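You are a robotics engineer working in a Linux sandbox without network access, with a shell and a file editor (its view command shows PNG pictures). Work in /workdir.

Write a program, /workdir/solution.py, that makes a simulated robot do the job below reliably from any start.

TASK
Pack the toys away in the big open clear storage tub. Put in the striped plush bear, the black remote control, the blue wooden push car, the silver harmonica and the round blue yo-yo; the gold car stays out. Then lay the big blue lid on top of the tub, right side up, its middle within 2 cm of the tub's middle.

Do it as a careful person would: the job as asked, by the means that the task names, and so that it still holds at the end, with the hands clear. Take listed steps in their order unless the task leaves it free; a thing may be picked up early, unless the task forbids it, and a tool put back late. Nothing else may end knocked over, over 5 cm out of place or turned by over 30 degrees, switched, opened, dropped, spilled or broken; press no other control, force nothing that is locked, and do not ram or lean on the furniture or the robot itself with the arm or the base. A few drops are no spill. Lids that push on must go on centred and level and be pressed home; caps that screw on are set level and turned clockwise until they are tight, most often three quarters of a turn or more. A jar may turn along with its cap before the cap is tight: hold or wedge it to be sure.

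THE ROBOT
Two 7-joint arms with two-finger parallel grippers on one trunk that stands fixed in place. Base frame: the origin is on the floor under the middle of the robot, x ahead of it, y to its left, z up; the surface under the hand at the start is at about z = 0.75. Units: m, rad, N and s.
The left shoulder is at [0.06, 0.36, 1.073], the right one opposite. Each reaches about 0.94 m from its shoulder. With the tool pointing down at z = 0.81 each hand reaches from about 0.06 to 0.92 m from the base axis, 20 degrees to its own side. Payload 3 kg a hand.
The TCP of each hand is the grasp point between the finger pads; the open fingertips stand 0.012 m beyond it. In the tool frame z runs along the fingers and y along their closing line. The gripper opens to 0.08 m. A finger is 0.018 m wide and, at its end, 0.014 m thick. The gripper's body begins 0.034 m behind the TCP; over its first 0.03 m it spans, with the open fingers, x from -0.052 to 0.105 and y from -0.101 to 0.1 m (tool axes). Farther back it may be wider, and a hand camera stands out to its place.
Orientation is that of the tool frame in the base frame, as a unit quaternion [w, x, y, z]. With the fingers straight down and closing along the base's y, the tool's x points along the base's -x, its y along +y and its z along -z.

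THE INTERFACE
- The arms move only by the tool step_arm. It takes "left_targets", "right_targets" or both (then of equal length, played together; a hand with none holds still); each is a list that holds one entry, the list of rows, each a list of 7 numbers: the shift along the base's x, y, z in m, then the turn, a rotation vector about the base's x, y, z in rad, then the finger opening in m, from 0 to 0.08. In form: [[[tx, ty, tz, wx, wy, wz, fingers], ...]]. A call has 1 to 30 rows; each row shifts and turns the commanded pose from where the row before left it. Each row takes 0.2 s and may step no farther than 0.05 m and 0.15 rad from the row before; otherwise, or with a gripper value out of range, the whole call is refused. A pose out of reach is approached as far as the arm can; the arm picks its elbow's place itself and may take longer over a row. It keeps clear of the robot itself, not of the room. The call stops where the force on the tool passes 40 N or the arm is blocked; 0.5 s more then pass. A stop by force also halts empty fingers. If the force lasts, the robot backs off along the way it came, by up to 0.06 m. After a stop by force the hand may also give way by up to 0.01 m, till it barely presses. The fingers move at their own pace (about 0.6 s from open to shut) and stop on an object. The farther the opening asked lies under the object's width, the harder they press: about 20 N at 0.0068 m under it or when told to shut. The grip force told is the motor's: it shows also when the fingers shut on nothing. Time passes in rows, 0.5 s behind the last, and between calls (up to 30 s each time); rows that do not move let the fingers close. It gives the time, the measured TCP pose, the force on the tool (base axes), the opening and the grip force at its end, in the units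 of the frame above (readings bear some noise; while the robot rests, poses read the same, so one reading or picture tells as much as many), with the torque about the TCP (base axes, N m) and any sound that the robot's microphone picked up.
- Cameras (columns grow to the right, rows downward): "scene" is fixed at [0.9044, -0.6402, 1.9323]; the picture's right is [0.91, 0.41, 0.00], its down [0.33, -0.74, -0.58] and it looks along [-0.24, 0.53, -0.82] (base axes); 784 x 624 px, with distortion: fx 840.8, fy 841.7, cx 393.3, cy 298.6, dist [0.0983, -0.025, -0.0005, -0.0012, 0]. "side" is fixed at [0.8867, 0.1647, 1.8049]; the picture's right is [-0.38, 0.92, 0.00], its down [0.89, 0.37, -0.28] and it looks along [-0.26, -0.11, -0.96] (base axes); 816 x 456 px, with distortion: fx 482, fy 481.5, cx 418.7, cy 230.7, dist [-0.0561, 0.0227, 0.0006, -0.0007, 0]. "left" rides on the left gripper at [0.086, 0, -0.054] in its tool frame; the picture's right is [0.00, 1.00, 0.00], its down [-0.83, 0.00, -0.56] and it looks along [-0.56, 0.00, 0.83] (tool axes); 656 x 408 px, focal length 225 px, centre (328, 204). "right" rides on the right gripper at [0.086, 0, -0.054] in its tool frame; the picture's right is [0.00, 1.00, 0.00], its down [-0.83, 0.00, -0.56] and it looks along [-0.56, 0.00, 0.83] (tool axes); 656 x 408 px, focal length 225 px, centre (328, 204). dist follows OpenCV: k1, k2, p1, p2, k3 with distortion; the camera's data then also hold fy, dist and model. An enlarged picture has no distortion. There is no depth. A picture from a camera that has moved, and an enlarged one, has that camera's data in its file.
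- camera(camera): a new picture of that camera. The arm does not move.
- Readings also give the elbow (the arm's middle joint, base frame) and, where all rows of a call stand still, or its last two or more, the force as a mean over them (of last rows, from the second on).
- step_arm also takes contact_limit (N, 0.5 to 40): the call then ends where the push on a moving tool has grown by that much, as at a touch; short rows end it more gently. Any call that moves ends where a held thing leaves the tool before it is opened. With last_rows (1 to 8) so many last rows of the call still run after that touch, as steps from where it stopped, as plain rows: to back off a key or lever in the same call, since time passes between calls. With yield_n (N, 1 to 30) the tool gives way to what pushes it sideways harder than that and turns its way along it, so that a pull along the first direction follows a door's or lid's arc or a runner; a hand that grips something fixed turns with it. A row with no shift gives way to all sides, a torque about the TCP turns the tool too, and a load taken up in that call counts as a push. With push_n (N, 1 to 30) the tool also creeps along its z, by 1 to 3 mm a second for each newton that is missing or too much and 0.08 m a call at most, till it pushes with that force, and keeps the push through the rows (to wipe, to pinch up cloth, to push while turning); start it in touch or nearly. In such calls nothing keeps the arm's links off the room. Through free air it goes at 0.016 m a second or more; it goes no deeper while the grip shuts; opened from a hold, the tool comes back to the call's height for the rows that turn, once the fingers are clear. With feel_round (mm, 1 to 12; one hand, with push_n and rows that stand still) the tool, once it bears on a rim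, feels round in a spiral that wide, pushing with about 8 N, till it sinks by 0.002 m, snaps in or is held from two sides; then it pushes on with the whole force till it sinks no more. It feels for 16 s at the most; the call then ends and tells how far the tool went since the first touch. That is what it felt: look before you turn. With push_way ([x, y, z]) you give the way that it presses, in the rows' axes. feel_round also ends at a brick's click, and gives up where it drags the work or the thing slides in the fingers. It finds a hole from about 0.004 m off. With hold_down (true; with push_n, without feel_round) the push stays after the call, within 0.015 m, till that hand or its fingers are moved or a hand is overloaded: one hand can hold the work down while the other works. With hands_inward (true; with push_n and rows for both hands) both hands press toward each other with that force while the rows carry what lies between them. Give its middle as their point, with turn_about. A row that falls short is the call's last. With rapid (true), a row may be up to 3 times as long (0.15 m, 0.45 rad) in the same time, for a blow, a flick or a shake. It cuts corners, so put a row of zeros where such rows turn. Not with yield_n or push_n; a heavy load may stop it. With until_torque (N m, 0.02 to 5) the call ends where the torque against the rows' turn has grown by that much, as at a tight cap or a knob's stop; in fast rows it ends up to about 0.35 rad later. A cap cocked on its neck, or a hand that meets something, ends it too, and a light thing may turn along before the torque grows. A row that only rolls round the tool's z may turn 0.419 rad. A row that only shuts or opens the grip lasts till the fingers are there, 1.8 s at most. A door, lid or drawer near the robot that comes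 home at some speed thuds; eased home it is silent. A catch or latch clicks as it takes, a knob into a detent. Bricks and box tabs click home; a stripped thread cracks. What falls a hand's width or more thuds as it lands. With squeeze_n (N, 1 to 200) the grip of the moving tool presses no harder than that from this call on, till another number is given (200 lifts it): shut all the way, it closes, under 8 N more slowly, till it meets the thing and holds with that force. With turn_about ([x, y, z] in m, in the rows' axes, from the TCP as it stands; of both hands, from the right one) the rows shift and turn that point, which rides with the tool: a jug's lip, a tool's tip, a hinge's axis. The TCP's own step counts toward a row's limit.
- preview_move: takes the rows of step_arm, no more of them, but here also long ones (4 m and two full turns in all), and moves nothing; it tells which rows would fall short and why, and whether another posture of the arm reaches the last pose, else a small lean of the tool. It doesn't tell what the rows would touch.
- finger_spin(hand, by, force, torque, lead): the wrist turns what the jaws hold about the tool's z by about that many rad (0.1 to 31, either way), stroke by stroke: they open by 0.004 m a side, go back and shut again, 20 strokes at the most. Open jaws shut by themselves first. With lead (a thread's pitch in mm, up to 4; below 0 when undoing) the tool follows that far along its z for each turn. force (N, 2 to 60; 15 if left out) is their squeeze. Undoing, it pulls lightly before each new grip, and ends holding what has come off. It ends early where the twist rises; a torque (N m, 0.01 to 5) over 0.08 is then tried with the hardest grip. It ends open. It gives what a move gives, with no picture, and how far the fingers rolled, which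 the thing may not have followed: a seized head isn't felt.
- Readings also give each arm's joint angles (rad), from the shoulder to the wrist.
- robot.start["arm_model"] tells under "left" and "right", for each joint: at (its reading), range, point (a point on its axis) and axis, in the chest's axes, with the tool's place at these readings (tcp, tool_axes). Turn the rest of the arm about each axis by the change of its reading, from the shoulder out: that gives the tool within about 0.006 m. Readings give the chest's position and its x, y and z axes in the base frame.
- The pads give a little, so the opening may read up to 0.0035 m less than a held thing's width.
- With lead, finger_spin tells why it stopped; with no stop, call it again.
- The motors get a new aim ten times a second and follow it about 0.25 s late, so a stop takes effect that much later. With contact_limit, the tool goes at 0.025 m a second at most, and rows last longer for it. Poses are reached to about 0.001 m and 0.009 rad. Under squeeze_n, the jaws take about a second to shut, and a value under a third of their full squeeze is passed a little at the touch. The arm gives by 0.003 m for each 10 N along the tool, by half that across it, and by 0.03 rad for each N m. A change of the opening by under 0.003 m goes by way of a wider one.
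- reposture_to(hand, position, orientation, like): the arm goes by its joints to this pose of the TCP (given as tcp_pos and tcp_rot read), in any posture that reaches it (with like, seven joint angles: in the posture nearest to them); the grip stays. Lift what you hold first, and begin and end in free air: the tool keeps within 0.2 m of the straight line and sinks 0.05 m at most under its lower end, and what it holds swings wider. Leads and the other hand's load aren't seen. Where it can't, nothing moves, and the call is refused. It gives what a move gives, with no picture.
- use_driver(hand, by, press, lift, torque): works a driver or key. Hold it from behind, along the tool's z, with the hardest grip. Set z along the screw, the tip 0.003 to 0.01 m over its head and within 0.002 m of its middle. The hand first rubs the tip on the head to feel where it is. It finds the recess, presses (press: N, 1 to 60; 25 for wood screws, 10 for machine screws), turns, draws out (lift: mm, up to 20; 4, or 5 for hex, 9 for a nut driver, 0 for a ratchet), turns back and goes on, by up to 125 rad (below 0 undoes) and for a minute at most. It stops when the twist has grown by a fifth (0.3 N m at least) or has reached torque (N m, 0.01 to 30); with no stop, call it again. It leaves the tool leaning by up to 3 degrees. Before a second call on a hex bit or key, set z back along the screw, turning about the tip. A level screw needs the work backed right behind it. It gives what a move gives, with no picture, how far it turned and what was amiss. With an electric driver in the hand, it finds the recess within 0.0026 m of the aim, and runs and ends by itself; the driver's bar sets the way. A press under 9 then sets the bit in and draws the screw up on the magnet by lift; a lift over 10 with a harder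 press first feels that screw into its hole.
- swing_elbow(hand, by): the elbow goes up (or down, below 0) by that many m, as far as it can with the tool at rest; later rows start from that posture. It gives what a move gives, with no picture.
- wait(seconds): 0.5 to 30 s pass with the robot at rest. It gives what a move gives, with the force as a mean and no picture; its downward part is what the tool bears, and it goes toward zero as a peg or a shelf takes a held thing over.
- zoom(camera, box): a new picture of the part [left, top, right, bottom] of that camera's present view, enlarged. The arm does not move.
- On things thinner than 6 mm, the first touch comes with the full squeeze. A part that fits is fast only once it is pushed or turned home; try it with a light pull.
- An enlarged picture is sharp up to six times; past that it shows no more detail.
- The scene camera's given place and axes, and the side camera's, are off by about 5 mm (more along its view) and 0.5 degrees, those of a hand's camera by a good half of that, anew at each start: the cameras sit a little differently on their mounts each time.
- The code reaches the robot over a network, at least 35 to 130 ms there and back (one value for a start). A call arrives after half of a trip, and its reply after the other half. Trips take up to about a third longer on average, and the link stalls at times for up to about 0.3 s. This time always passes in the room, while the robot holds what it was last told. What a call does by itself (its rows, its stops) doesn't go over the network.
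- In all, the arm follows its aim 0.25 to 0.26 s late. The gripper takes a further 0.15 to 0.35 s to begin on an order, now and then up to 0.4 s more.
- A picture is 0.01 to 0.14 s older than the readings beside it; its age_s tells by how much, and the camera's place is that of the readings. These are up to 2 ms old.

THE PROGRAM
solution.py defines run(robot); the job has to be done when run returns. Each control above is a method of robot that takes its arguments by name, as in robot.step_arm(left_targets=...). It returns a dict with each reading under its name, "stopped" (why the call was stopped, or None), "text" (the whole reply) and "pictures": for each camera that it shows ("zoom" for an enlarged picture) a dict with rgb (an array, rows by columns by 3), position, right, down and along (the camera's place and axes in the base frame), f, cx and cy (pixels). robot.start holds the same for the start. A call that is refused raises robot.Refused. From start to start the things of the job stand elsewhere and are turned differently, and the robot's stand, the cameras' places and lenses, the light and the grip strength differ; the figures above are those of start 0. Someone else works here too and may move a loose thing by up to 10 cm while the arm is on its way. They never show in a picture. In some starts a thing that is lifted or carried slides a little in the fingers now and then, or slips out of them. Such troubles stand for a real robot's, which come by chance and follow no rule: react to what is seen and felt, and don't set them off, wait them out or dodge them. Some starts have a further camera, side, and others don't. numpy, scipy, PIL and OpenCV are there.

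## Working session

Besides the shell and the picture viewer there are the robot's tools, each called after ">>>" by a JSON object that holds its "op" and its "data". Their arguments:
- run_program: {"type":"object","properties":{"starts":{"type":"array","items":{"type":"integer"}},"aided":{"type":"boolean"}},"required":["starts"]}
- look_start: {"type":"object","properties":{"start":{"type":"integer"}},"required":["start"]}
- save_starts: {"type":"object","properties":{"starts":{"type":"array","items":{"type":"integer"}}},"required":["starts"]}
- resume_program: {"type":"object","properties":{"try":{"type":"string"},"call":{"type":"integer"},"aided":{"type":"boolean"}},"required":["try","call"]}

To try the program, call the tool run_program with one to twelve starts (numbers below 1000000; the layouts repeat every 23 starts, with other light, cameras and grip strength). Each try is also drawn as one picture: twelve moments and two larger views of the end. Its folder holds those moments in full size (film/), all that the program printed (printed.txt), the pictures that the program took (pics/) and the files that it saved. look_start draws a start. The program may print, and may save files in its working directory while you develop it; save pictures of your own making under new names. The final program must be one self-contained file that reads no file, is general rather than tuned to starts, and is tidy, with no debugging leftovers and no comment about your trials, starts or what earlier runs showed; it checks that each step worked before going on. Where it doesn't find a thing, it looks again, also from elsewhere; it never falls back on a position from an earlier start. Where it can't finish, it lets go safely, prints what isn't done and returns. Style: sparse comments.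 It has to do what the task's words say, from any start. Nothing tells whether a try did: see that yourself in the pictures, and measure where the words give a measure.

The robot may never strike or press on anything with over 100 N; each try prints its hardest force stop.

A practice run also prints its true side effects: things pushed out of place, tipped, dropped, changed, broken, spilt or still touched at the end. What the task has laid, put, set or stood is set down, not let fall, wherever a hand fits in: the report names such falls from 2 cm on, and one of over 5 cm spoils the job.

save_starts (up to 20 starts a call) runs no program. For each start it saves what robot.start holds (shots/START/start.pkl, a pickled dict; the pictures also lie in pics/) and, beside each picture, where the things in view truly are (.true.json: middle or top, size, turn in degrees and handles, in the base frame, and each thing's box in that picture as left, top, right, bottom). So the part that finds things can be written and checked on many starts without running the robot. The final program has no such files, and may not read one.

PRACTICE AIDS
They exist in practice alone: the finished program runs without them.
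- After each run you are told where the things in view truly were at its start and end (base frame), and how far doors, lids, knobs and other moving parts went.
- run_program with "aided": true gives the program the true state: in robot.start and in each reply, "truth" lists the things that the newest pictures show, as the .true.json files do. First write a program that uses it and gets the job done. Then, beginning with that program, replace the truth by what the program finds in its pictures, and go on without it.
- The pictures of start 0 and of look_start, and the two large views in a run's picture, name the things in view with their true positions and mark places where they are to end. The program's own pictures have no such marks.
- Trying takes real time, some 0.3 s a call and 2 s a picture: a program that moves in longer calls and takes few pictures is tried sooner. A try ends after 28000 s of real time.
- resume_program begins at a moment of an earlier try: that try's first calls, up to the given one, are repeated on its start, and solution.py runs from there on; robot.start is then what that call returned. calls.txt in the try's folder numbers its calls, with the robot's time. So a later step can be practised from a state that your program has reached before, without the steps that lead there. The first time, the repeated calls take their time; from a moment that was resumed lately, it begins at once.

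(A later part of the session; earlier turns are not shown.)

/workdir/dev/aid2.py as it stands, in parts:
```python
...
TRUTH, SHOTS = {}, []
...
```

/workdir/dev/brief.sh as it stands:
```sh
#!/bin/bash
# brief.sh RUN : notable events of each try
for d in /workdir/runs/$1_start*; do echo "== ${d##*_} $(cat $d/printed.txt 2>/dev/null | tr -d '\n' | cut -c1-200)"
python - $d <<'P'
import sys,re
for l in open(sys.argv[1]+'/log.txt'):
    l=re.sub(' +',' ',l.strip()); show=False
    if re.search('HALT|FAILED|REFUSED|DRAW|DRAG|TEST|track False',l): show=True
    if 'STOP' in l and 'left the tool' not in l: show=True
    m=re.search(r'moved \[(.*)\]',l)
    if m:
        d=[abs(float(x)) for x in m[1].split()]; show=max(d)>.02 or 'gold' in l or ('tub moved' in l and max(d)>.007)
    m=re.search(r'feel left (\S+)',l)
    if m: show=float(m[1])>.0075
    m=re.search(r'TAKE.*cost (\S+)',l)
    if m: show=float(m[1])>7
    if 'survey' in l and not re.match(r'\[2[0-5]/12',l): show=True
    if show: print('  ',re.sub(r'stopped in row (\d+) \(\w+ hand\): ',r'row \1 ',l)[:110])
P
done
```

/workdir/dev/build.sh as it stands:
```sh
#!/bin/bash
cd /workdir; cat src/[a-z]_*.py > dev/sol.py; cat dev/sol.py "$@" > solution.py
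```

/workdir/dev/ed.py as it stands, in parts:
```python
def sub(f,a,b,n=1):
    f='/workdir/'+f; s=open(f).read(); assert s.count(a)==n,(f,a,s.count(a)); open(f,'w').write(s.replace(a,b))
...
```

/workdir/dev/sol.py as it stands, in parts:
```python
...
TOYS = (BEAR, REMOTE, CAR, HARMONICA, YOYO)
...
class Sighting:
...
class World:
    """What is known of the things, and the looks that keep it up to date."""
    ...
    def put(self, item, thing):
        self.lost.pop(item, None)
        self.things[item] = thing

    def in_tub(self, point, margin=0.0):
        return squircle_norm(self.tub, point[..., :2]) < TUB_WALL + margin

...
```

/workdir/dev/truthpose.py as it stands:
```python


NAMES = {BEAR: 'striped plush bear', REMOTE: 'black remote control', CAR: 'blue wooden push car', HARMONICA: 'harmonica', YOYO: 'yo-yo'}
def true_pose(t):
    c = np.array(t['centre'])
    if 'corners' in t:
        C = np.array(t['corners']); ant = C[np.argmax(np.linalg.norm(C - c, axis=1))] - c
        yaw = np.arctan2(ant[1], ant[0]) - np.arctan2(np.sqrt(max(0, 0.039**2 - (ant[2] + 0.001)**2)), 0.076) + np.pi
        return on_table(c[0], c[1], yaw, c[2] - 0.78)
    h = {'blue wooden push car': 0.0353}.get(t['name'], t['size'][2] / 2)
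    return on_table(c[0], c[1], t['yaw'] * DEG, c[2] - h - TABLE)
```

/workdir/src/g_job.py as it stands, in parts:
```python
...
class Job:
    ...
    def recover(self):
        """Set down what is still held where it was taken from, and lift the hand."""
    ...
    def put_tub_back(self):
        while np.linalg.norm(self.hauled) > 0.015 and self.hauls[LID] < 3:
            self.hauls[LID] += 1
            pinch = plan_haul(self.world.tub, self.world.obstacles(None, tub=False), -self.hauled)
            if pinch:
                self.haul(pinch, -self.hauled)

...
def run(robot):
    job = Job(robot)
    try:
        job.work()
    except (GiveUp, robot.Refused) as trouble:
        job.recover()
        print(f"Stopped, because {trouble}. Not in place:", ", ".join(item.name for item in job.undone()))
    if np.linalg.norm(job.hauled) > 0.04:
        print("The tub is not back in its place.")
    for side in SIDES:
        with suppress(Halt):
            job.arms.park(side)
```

```bash
cd /workdir && cat > dev/e28.py <<'E'


_find = World.find
def find(w, item, views):
    t = TRUTH.get(NAMES[item])
    if not w.mapped and t and item in TOYS and w.in_tub(np.array(t['centre'])):
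        w.put(item, Sighting(item.shapes[0], true_pose(t))); return True
    return _find(w, item, views)
World.find = find
E
dev/build.sh dev/truthpose.py dev/aid2.py dev/e28.py; sed -n 196,216p runs/075_start394/calls.txt | tr '\n' ';'
```

```text
196 459.4 s camera;197 470.0 s step_arm;198 472.7 s step_arm;199 478.3 s step_arm;200 479.7 s step_arm;201 486.2 s step_arm;202 487.7 s step_arm;203 491.2 s step_arm;204 493.6 s step_arm;205 494.4 s step_arm;206 496.9 s step_arm;207 503.6 s step_arm;208 505.1 s step_arm;209 505.2 s camera;210 507.4 s step_arm;211 507.4 s camera;212 511.0 s step_arm;213 511.0 s camera;214 513.4 s step_arm;215 513.4 s camera;216 517.7 s step_arm;
```

>>> {"op": "resume_program", "data": {"try": "075_start394", "call": 196, "aided": true}}

```text
start 394: the program ran to its end; ended at 761 s after 131 calls; force stops 0; side effects: none; picture: runs/080_start394/film.png
truly, at the start (base frame, m): striped plush bear middle [0.715, -0.239, 0.78]; clear storage tub middle [0.567, 0.218, 0.804], turned -142.0 degrees; blue wooden push car middle [0.864, 0.319, 0.785], turned -51.0 degrees; black remote control middle [0.725, -0.071, 0.765], turned 92.0 degrees; yo-yo middle [0.88, 0.033, 0.768], turned 162.0 degrees; harmonica middle [0.837, -0.095, 0.76], turned -87.0 degrees; blue tub lid middle [0.42, -0.184, 0.757], turned -90.0 degrees
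truly, at the end (base frame, m): striped plush bear middle [0.487, 0.302, 0.785]; clear storage tub middle [0.531, 0.249, 0.804], turned -140.0 degrees; blue wooden push car middle [0.565, 0.203, 0.789], turned -142.0 degrees; black remote control middle [0.51, 0.227, 0.769], turned 40.0 degrees; yo-yo middle [0.572, 0.3, 0.772], turned -157.0 degrees; blue tub lid middle [0.53, 0.249, 0.857], turned -50.0 degrees; sponge middle [0.6, 0.645, 0.766]; battery middle [0.61, 0.505, 0.761], turned -3.0 degrees; battery middle [0.61, 0.47, 0.761], turned 0.0 degrees; plastic cup middle [0.725, 0.67, 0.8], turned -90.0 degrees; white battery tray middle [0.61, 0.47, 0.757], turned -90.0 degrees; battery middle [0.61, 0.435, 0.761], turned 3.0 degrees; rear axle middle [0.713, -0.425, 0.765], turned to -0.0 degrees (shut 0.0, open 360.0); small steel screwdriver middle [0.741, -0.529, 0.754], turned -149.0 degrees; right car door middle [0.771, -0.458, 0.779], turned to 0.0 degrees (shut 0.0, open 60.0); kitchen scale tare button middle [0.779, 0.47, 0.769], slid to -0.0 (shut 0.0, open 0.002)
truly, parts that move: clear pencil case lid turns from 0 (shut) to 110 (open) degrees: 134.7 at the start, 134.7 to 134.7 on the way, 134.7 at the end; rear push car wheels turns from 0 (shut) to 360 (open) degrees: -12.5 at the start, -12.5 to -12.5 on the way, -12.5 at the end; kitchen scale tare button slides from 0 (shut) to 2 (open) mm: -0 at the start, -0 to -0 on the way, -0 at the end; rear axle turns from 0 (shut) to 360 (open) degrees: -0 at the start, -0 to -0 on the way, -0 at the end; right car door turns from 0 (shut) to 60 (open) degrees: 0 at the start, 0 to 0 on the way, 0 at the end; left car door turns from 0 (shut) to 60 (open) degrees: 0 at the start, 0 to 0 on the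 way, 0 at the end; front push car wheels turns from 0 (shut) to 360 (open) degrees: -4.8 at the start, -4.9 to -4.8 on the way, -4.9 at the end; orange forward key slides from 0 (shut) to 2 (open) mm: -0 at the start, -0 to -0 on the way, -0 at the end
```

```bash
cd /workdir && cut -c1-170 runs/080_start394/log.txt | head -30; grep camera runs/075_start394/calls.txt | awk '{print $1}' > /tmp/a; ls runs/075_start394/pics | grep png | grep -v ^000 > /tmp/b; paste /tmp/a /tmp/b | sed -n 34,58p | tr '\n' ';'
```

```text
[2/0]    reposture right [-0.482 -0.095  0.     2.151  0.     1.087 -0.482] [-0.442 -0.096 -0.04   2.152 -0.007  1.087 -0.476]
[17/8]    reposture left [-0.126  0.262  0.     1.772  0.     1.354 -0.142] [-0.108  0.262 -0.023  1.77  -0.031  1.356 -0.122]
[26/11]    reposture right [ 0.836  0.797  0.     1.038  0.     1.416 -0.077] [ 0.824  0.798  0.019  1.035 -0.021  1.421 -0.068]
[28/12] survey tub e[-1  0] y-0 lid e[-1  0  0] y-1 t0/0 s0.91 bear e[0 0 0] y0 t0/None s0.00 car e[0 0 0] y0 t0/0 s0.00 yo-y e[1 0 0] y-0 t0/0 s0.84 cont e[0 0 0] y0 t0/
[33/14] inspect tub e[-1  0] y-0 bear e[-2  1 -1] y0 t0/None s0.50 car e[-1 -1 -2] y-0 t0/0 s0.82 cont e[0 0 0] y-0 t0/0 s0.00 harm e[0 0 0] y-0 t0/2 s0.00
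[33/14] DRAG True yo-yo left cost 7.390 x 0.014 at [0.923 0.119 0.8  ] lean [-15. -39.] [-0.018 -0.034  0.   ]
[39/14]   feel left 0.016
[45/14]    reposture left [ 0.306  0.859  0.     1.245  0.     0.305 -3.2  ] [ 0.239  0.862  0.101  1.244 -0.042  0.305 -3.203]
[50/15]    reposture left [0.374 0.7   0.    1.213 0.    1.057 0.077] [ 0.377  0.702 -0.005  1.208 -0.009  1.061  0.086]
[52/16] find yo-y e[0 0 0] y0 t0/0 s0.87
[56/18] inspect tub e[-1  0] y-0 bear e[-2  0 -1] y0 t0/None s0.50 car e[-1 -1 -3] y1 t1/0 s0.82 cont e[0 0 0] y0 t0/0 s0.00 harm e[0 0 0] y0 t0/2 s0.00
[56/18] TAKE yo-yo left cost 6.075 grip (0.010 0.000 2.600) lean [-20. -42.]
[59/19]   recheck yo-y e[0 0 0] y0 t0/0 s0.89 drift 0.002
[62/20]   recheck yo-y e[0 0 0] y0 t0/0 s0.89 drift 0.006
[63/20]   width 0.053
[68/20]   DRAW [-0.149 -0.151  0.   ] 0.056
[77/20]    reposture right [-0.478 -0.09   0.     2.153  0.     1.081 -0.478] [-0.415 -0.091 -0.061  2.154 -0.007  1.08  -0.475]
[81/22] find yo-y e[ 0 -1  0] y0 t0/0 s0.86
[86/24] inspect tub e[-1  0] y-0 bear e[-1  0 -1] y0 t0/None s0.50 car e[-1 -1 -4] y1 t1/0 s0.82 cont e[0 0 0] y-0 t0/0 s0.00 harm e[0 0 0] y-0 t0/2 s0.00
[86/24] TAKE yo-yo right cost 0.000 grip (0.000 0.000 0) lean [ 0. -0.]
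[89/25]   recheck yo-y e[0 0 0] y0 t0/0 s0.89 drift 0.003
[92/26]   recheck yo-y e[1 0 0] y0 t0/0 s0.79 drift 0.001
[93/26]   width 0.053
[93/26]   stow fall 0.015 cost 0.027 rest 0.004
[95/27]   track True tub e[-1  0] y-0
[100/27]    t 693 yo-yo moved [ 0.004  0.006 -0.014] tilt 0
[106/29] inspect tub e[-1  0] y-0 bear e[-2  0 -1] y1 t0/None s0.50 car e[-1 -1 -2] y1 t1/0 s0.82 cont e[0 0 0] y0 t0/0 s0.00 harm e[0 0 0] y0 t0/2 s0.00 yo-y e[ 0  1 -3]
[106/29] TAKE lid left cost 0.404 grip (0.000 0.000 0.000) lean [ 0. -0.]
[108/30]   recheck lid e[-1  1  0] y-2 t0/0 s0.93 drift 0.004
[111/31]   recheck lid e[-1  2  0] y-1 t0/0 s0.89 drift 0.003
114	142_right.png;117	145_right.png;121	150_right.png;132	162_left.png;134	164_left.png;137	168_left.png;140	171_left.png;146	178_left.png;149	181_left.png;153	185_left.png;155	187_left.png;157	190_left.png;160	193_left.png;168	202_left.png;170	204_left.png;172	206_left.png;174	208_left.png;176	210_left.png;178	212_left.png;181	216_left.png;190	226_left.png;192	228_left.png;194	230_left.png;196	232_left.png;209	247_left.png;
```

>>> {"op": "resume_program", "data": {"try": "075_start394", "call": 174, "aided": true}}

```text
start 394: the program ran to its end; ended at 712 s after 132 calls; force stops 0; side effects: none; picture: runs/081_start394/film.png
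truly, at the start (base frame, m): striped plush bear middle [0.715, -0.239, 0.78]; clear storage tub middle [0.567, 0.218, 0.804], turned -142.0 degrees; blue wooden push car middle [0.864, 0.319, 0.785], turned -51.0 degrees; black remote control middle [0.725, -0.071, 0.765], turned 92.0 degrees; yo-yo middle [0.88, 0.033, 0.768], turned 162.0 degrees; harmonica middle [0.837, -0.095, 0.76], turned -87.0 degrees; blue tub lid middle [0.42, -0.184, 0.757], turned -90.0 degrees
truly, at the end (base frame, m): striped plush bear middle [0.525, 0.274, 0.785]; clear storage tub middle [0.564, 0.218, 0.804], turned -144.0 degrees; blue wooden push car middle [0.594, 0.165, 0.789], turned -147.0 degrees; black remote control middle [0.544, 0.195, 0.769], turned 34.0 degrees; yo-yo middle [0.616, 0.254, 0.772], turned -118.0 degrees; harmonica middle [0.541, 0.193, 0.795], turned 36.0 degrees; blue tub lid middle [0.565, 0.218, 0.857], turned -53.0 degrees; sponge middle [0.6, 0.645, 0.766]; battery middle [0.61, 0.505, 0.761], turned -3.0 degrees; plastic cup middle [0.725, 0.67, 0.8], turned -90.0 degrees; battery middle [0.61, 0.47, 0.761], turned 0.0 degrees; white battery tray middle [0.61, 0.47, 0.757], turned -90.0 degrees; battery middle [0.61, 0.435, 0.761], turned 3.0 degrees; rear axle middle [0.713, -0.425, 0.765], turned to -0.0 degrees (shut 0.0, open 360.0); small steel screwdriver middle [0.741, -0.529, 0.754], turned -149.0 degrees; right car door middle [0.771, -0.458, 0.779], turned to 0.0 degrees (shut 0.0, open 60.0)
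truly, parts that move: rear axle turns from 0 (shut) to 360 (open) degrees: -0 at the start, -0 to -0 on the way, -0 at the end; left car door turns from 0 (shut) to 60 (open) degrees: 0 at the start, 0 to 0 on the way, 0 at the end; left front wheel turns from 0 (shut) to 360 (open) degrees: 0 at the start, 0 to 0 on the way, 0 at the end; rear push car wheels turns from 0 (shut) to 360 (open) degrees: 0 at the start, -6.4 to 7.6 on the way, 7.5 at the end; front push car wheels turns from 0 (shut) to 360 (open) degrees: 0 at the start, -1 to 12.1 on the way, 12 at the end; clear pencil case lid turns from 0 (shut) to 110 (open) degrees: 134.7 at the start, 134.7 to 134.7 on the way, 134.7 at the end; kitchen scale tare button slides from 0 (shut) to 2 (open) mm: -0 at the start, -0 to -0 on the way, -0 at the end; surface spray bottle trigger turns from 0 (shut) to 20 (open) degrees: -0 at the start, -0 to -0 on the way, -0 at the end
```

```bash
cd /workdir && dev/brief.sh 081; grep TAKE runs/081_start394/log.txt
```

```text
== start394 
   [26/12] survey tub e[-1 0] y0 lid e[0 0 0] y-0 t0/0 s0.92 bear e[0 0 0] y0 t0/None s0.00 car e[0 0 0] y0 t0/0 
   [33/14] TEST HAUL left [0.484 0.304 0.855] [-0.049 0.049 0. ] yaw 39.377
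   [39/15] t 494 clear storage tub moved [-0.052 0.048 0. ] tilt 0
   [39/15] TEST rim 0.005 [0.2, -1.5, 0.3]
   [47/17] track False tub e[ 52 -49] y1
   [47/17] TEST hauled [-0.053 0.05 0. ] yaw 38.326
   [51/19] DRAG True yo-yo left cost 7.390 x 0.014 at [0.923 0.12 0.8 ] lean [-19. -38.] [-0.067 -0.073 0. ]
   [57/19] feel left 0.016
   [91/28] TEST HAUL left [0.429 0.351 0.855] [ 0.053 -0.05 -0. ] yaw 37.536
   [97/29] t 646 clear storage tub moved [ 0.051 -0.048 0. ] tilt 0
   [97/29] TEST rim 0.005 [-1.7, 1.6, 2.9]
   [105/31] track False tub e[-51 49] y2
   [105/31] TEST hauled [-0.002 0.001 0. ] yaw 36.579
[70/23] TAKE yo-yo left cost 2.125 grip (0.000 0.000 0) lean [-15. -30.]
[107/31] TAKE lid left cost 0.361 grip (0.000 0.000 0.000) lean [ 0. -0.]
```

```bash
cd /workdir/dev && python3 - <<'E'
from ed import *
sub('src/g_job.py','''        job.recover()
        print(f"Stopped''','''        job.recover()
        with suppress(Halt, GiveUp):
            job.put_tub_back()
        print(f"Stopped''')
E
cd /workdir && dev/build.sh && cp solution.py dev/v8.py && rm -rf dev/src_v8 && cp -r src dev/src_v8 && md5sum solution.py && python3 -c "import solution" && (python3 -m pyflakes solution.py 2>&1 | head); grep -n -i "truth\|open(\|pickle\|print(" solution.py
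```

```text
7974b7f16cf658b051c608ce4b0c0495  solution.py
python3.13: No module named pyflakes
1937:        print(f"Stopped, because {trouble}. Not in place:", ", ".join(item.name for item in job.undone()))
1939:        print("The tub is not back in its place.")
```

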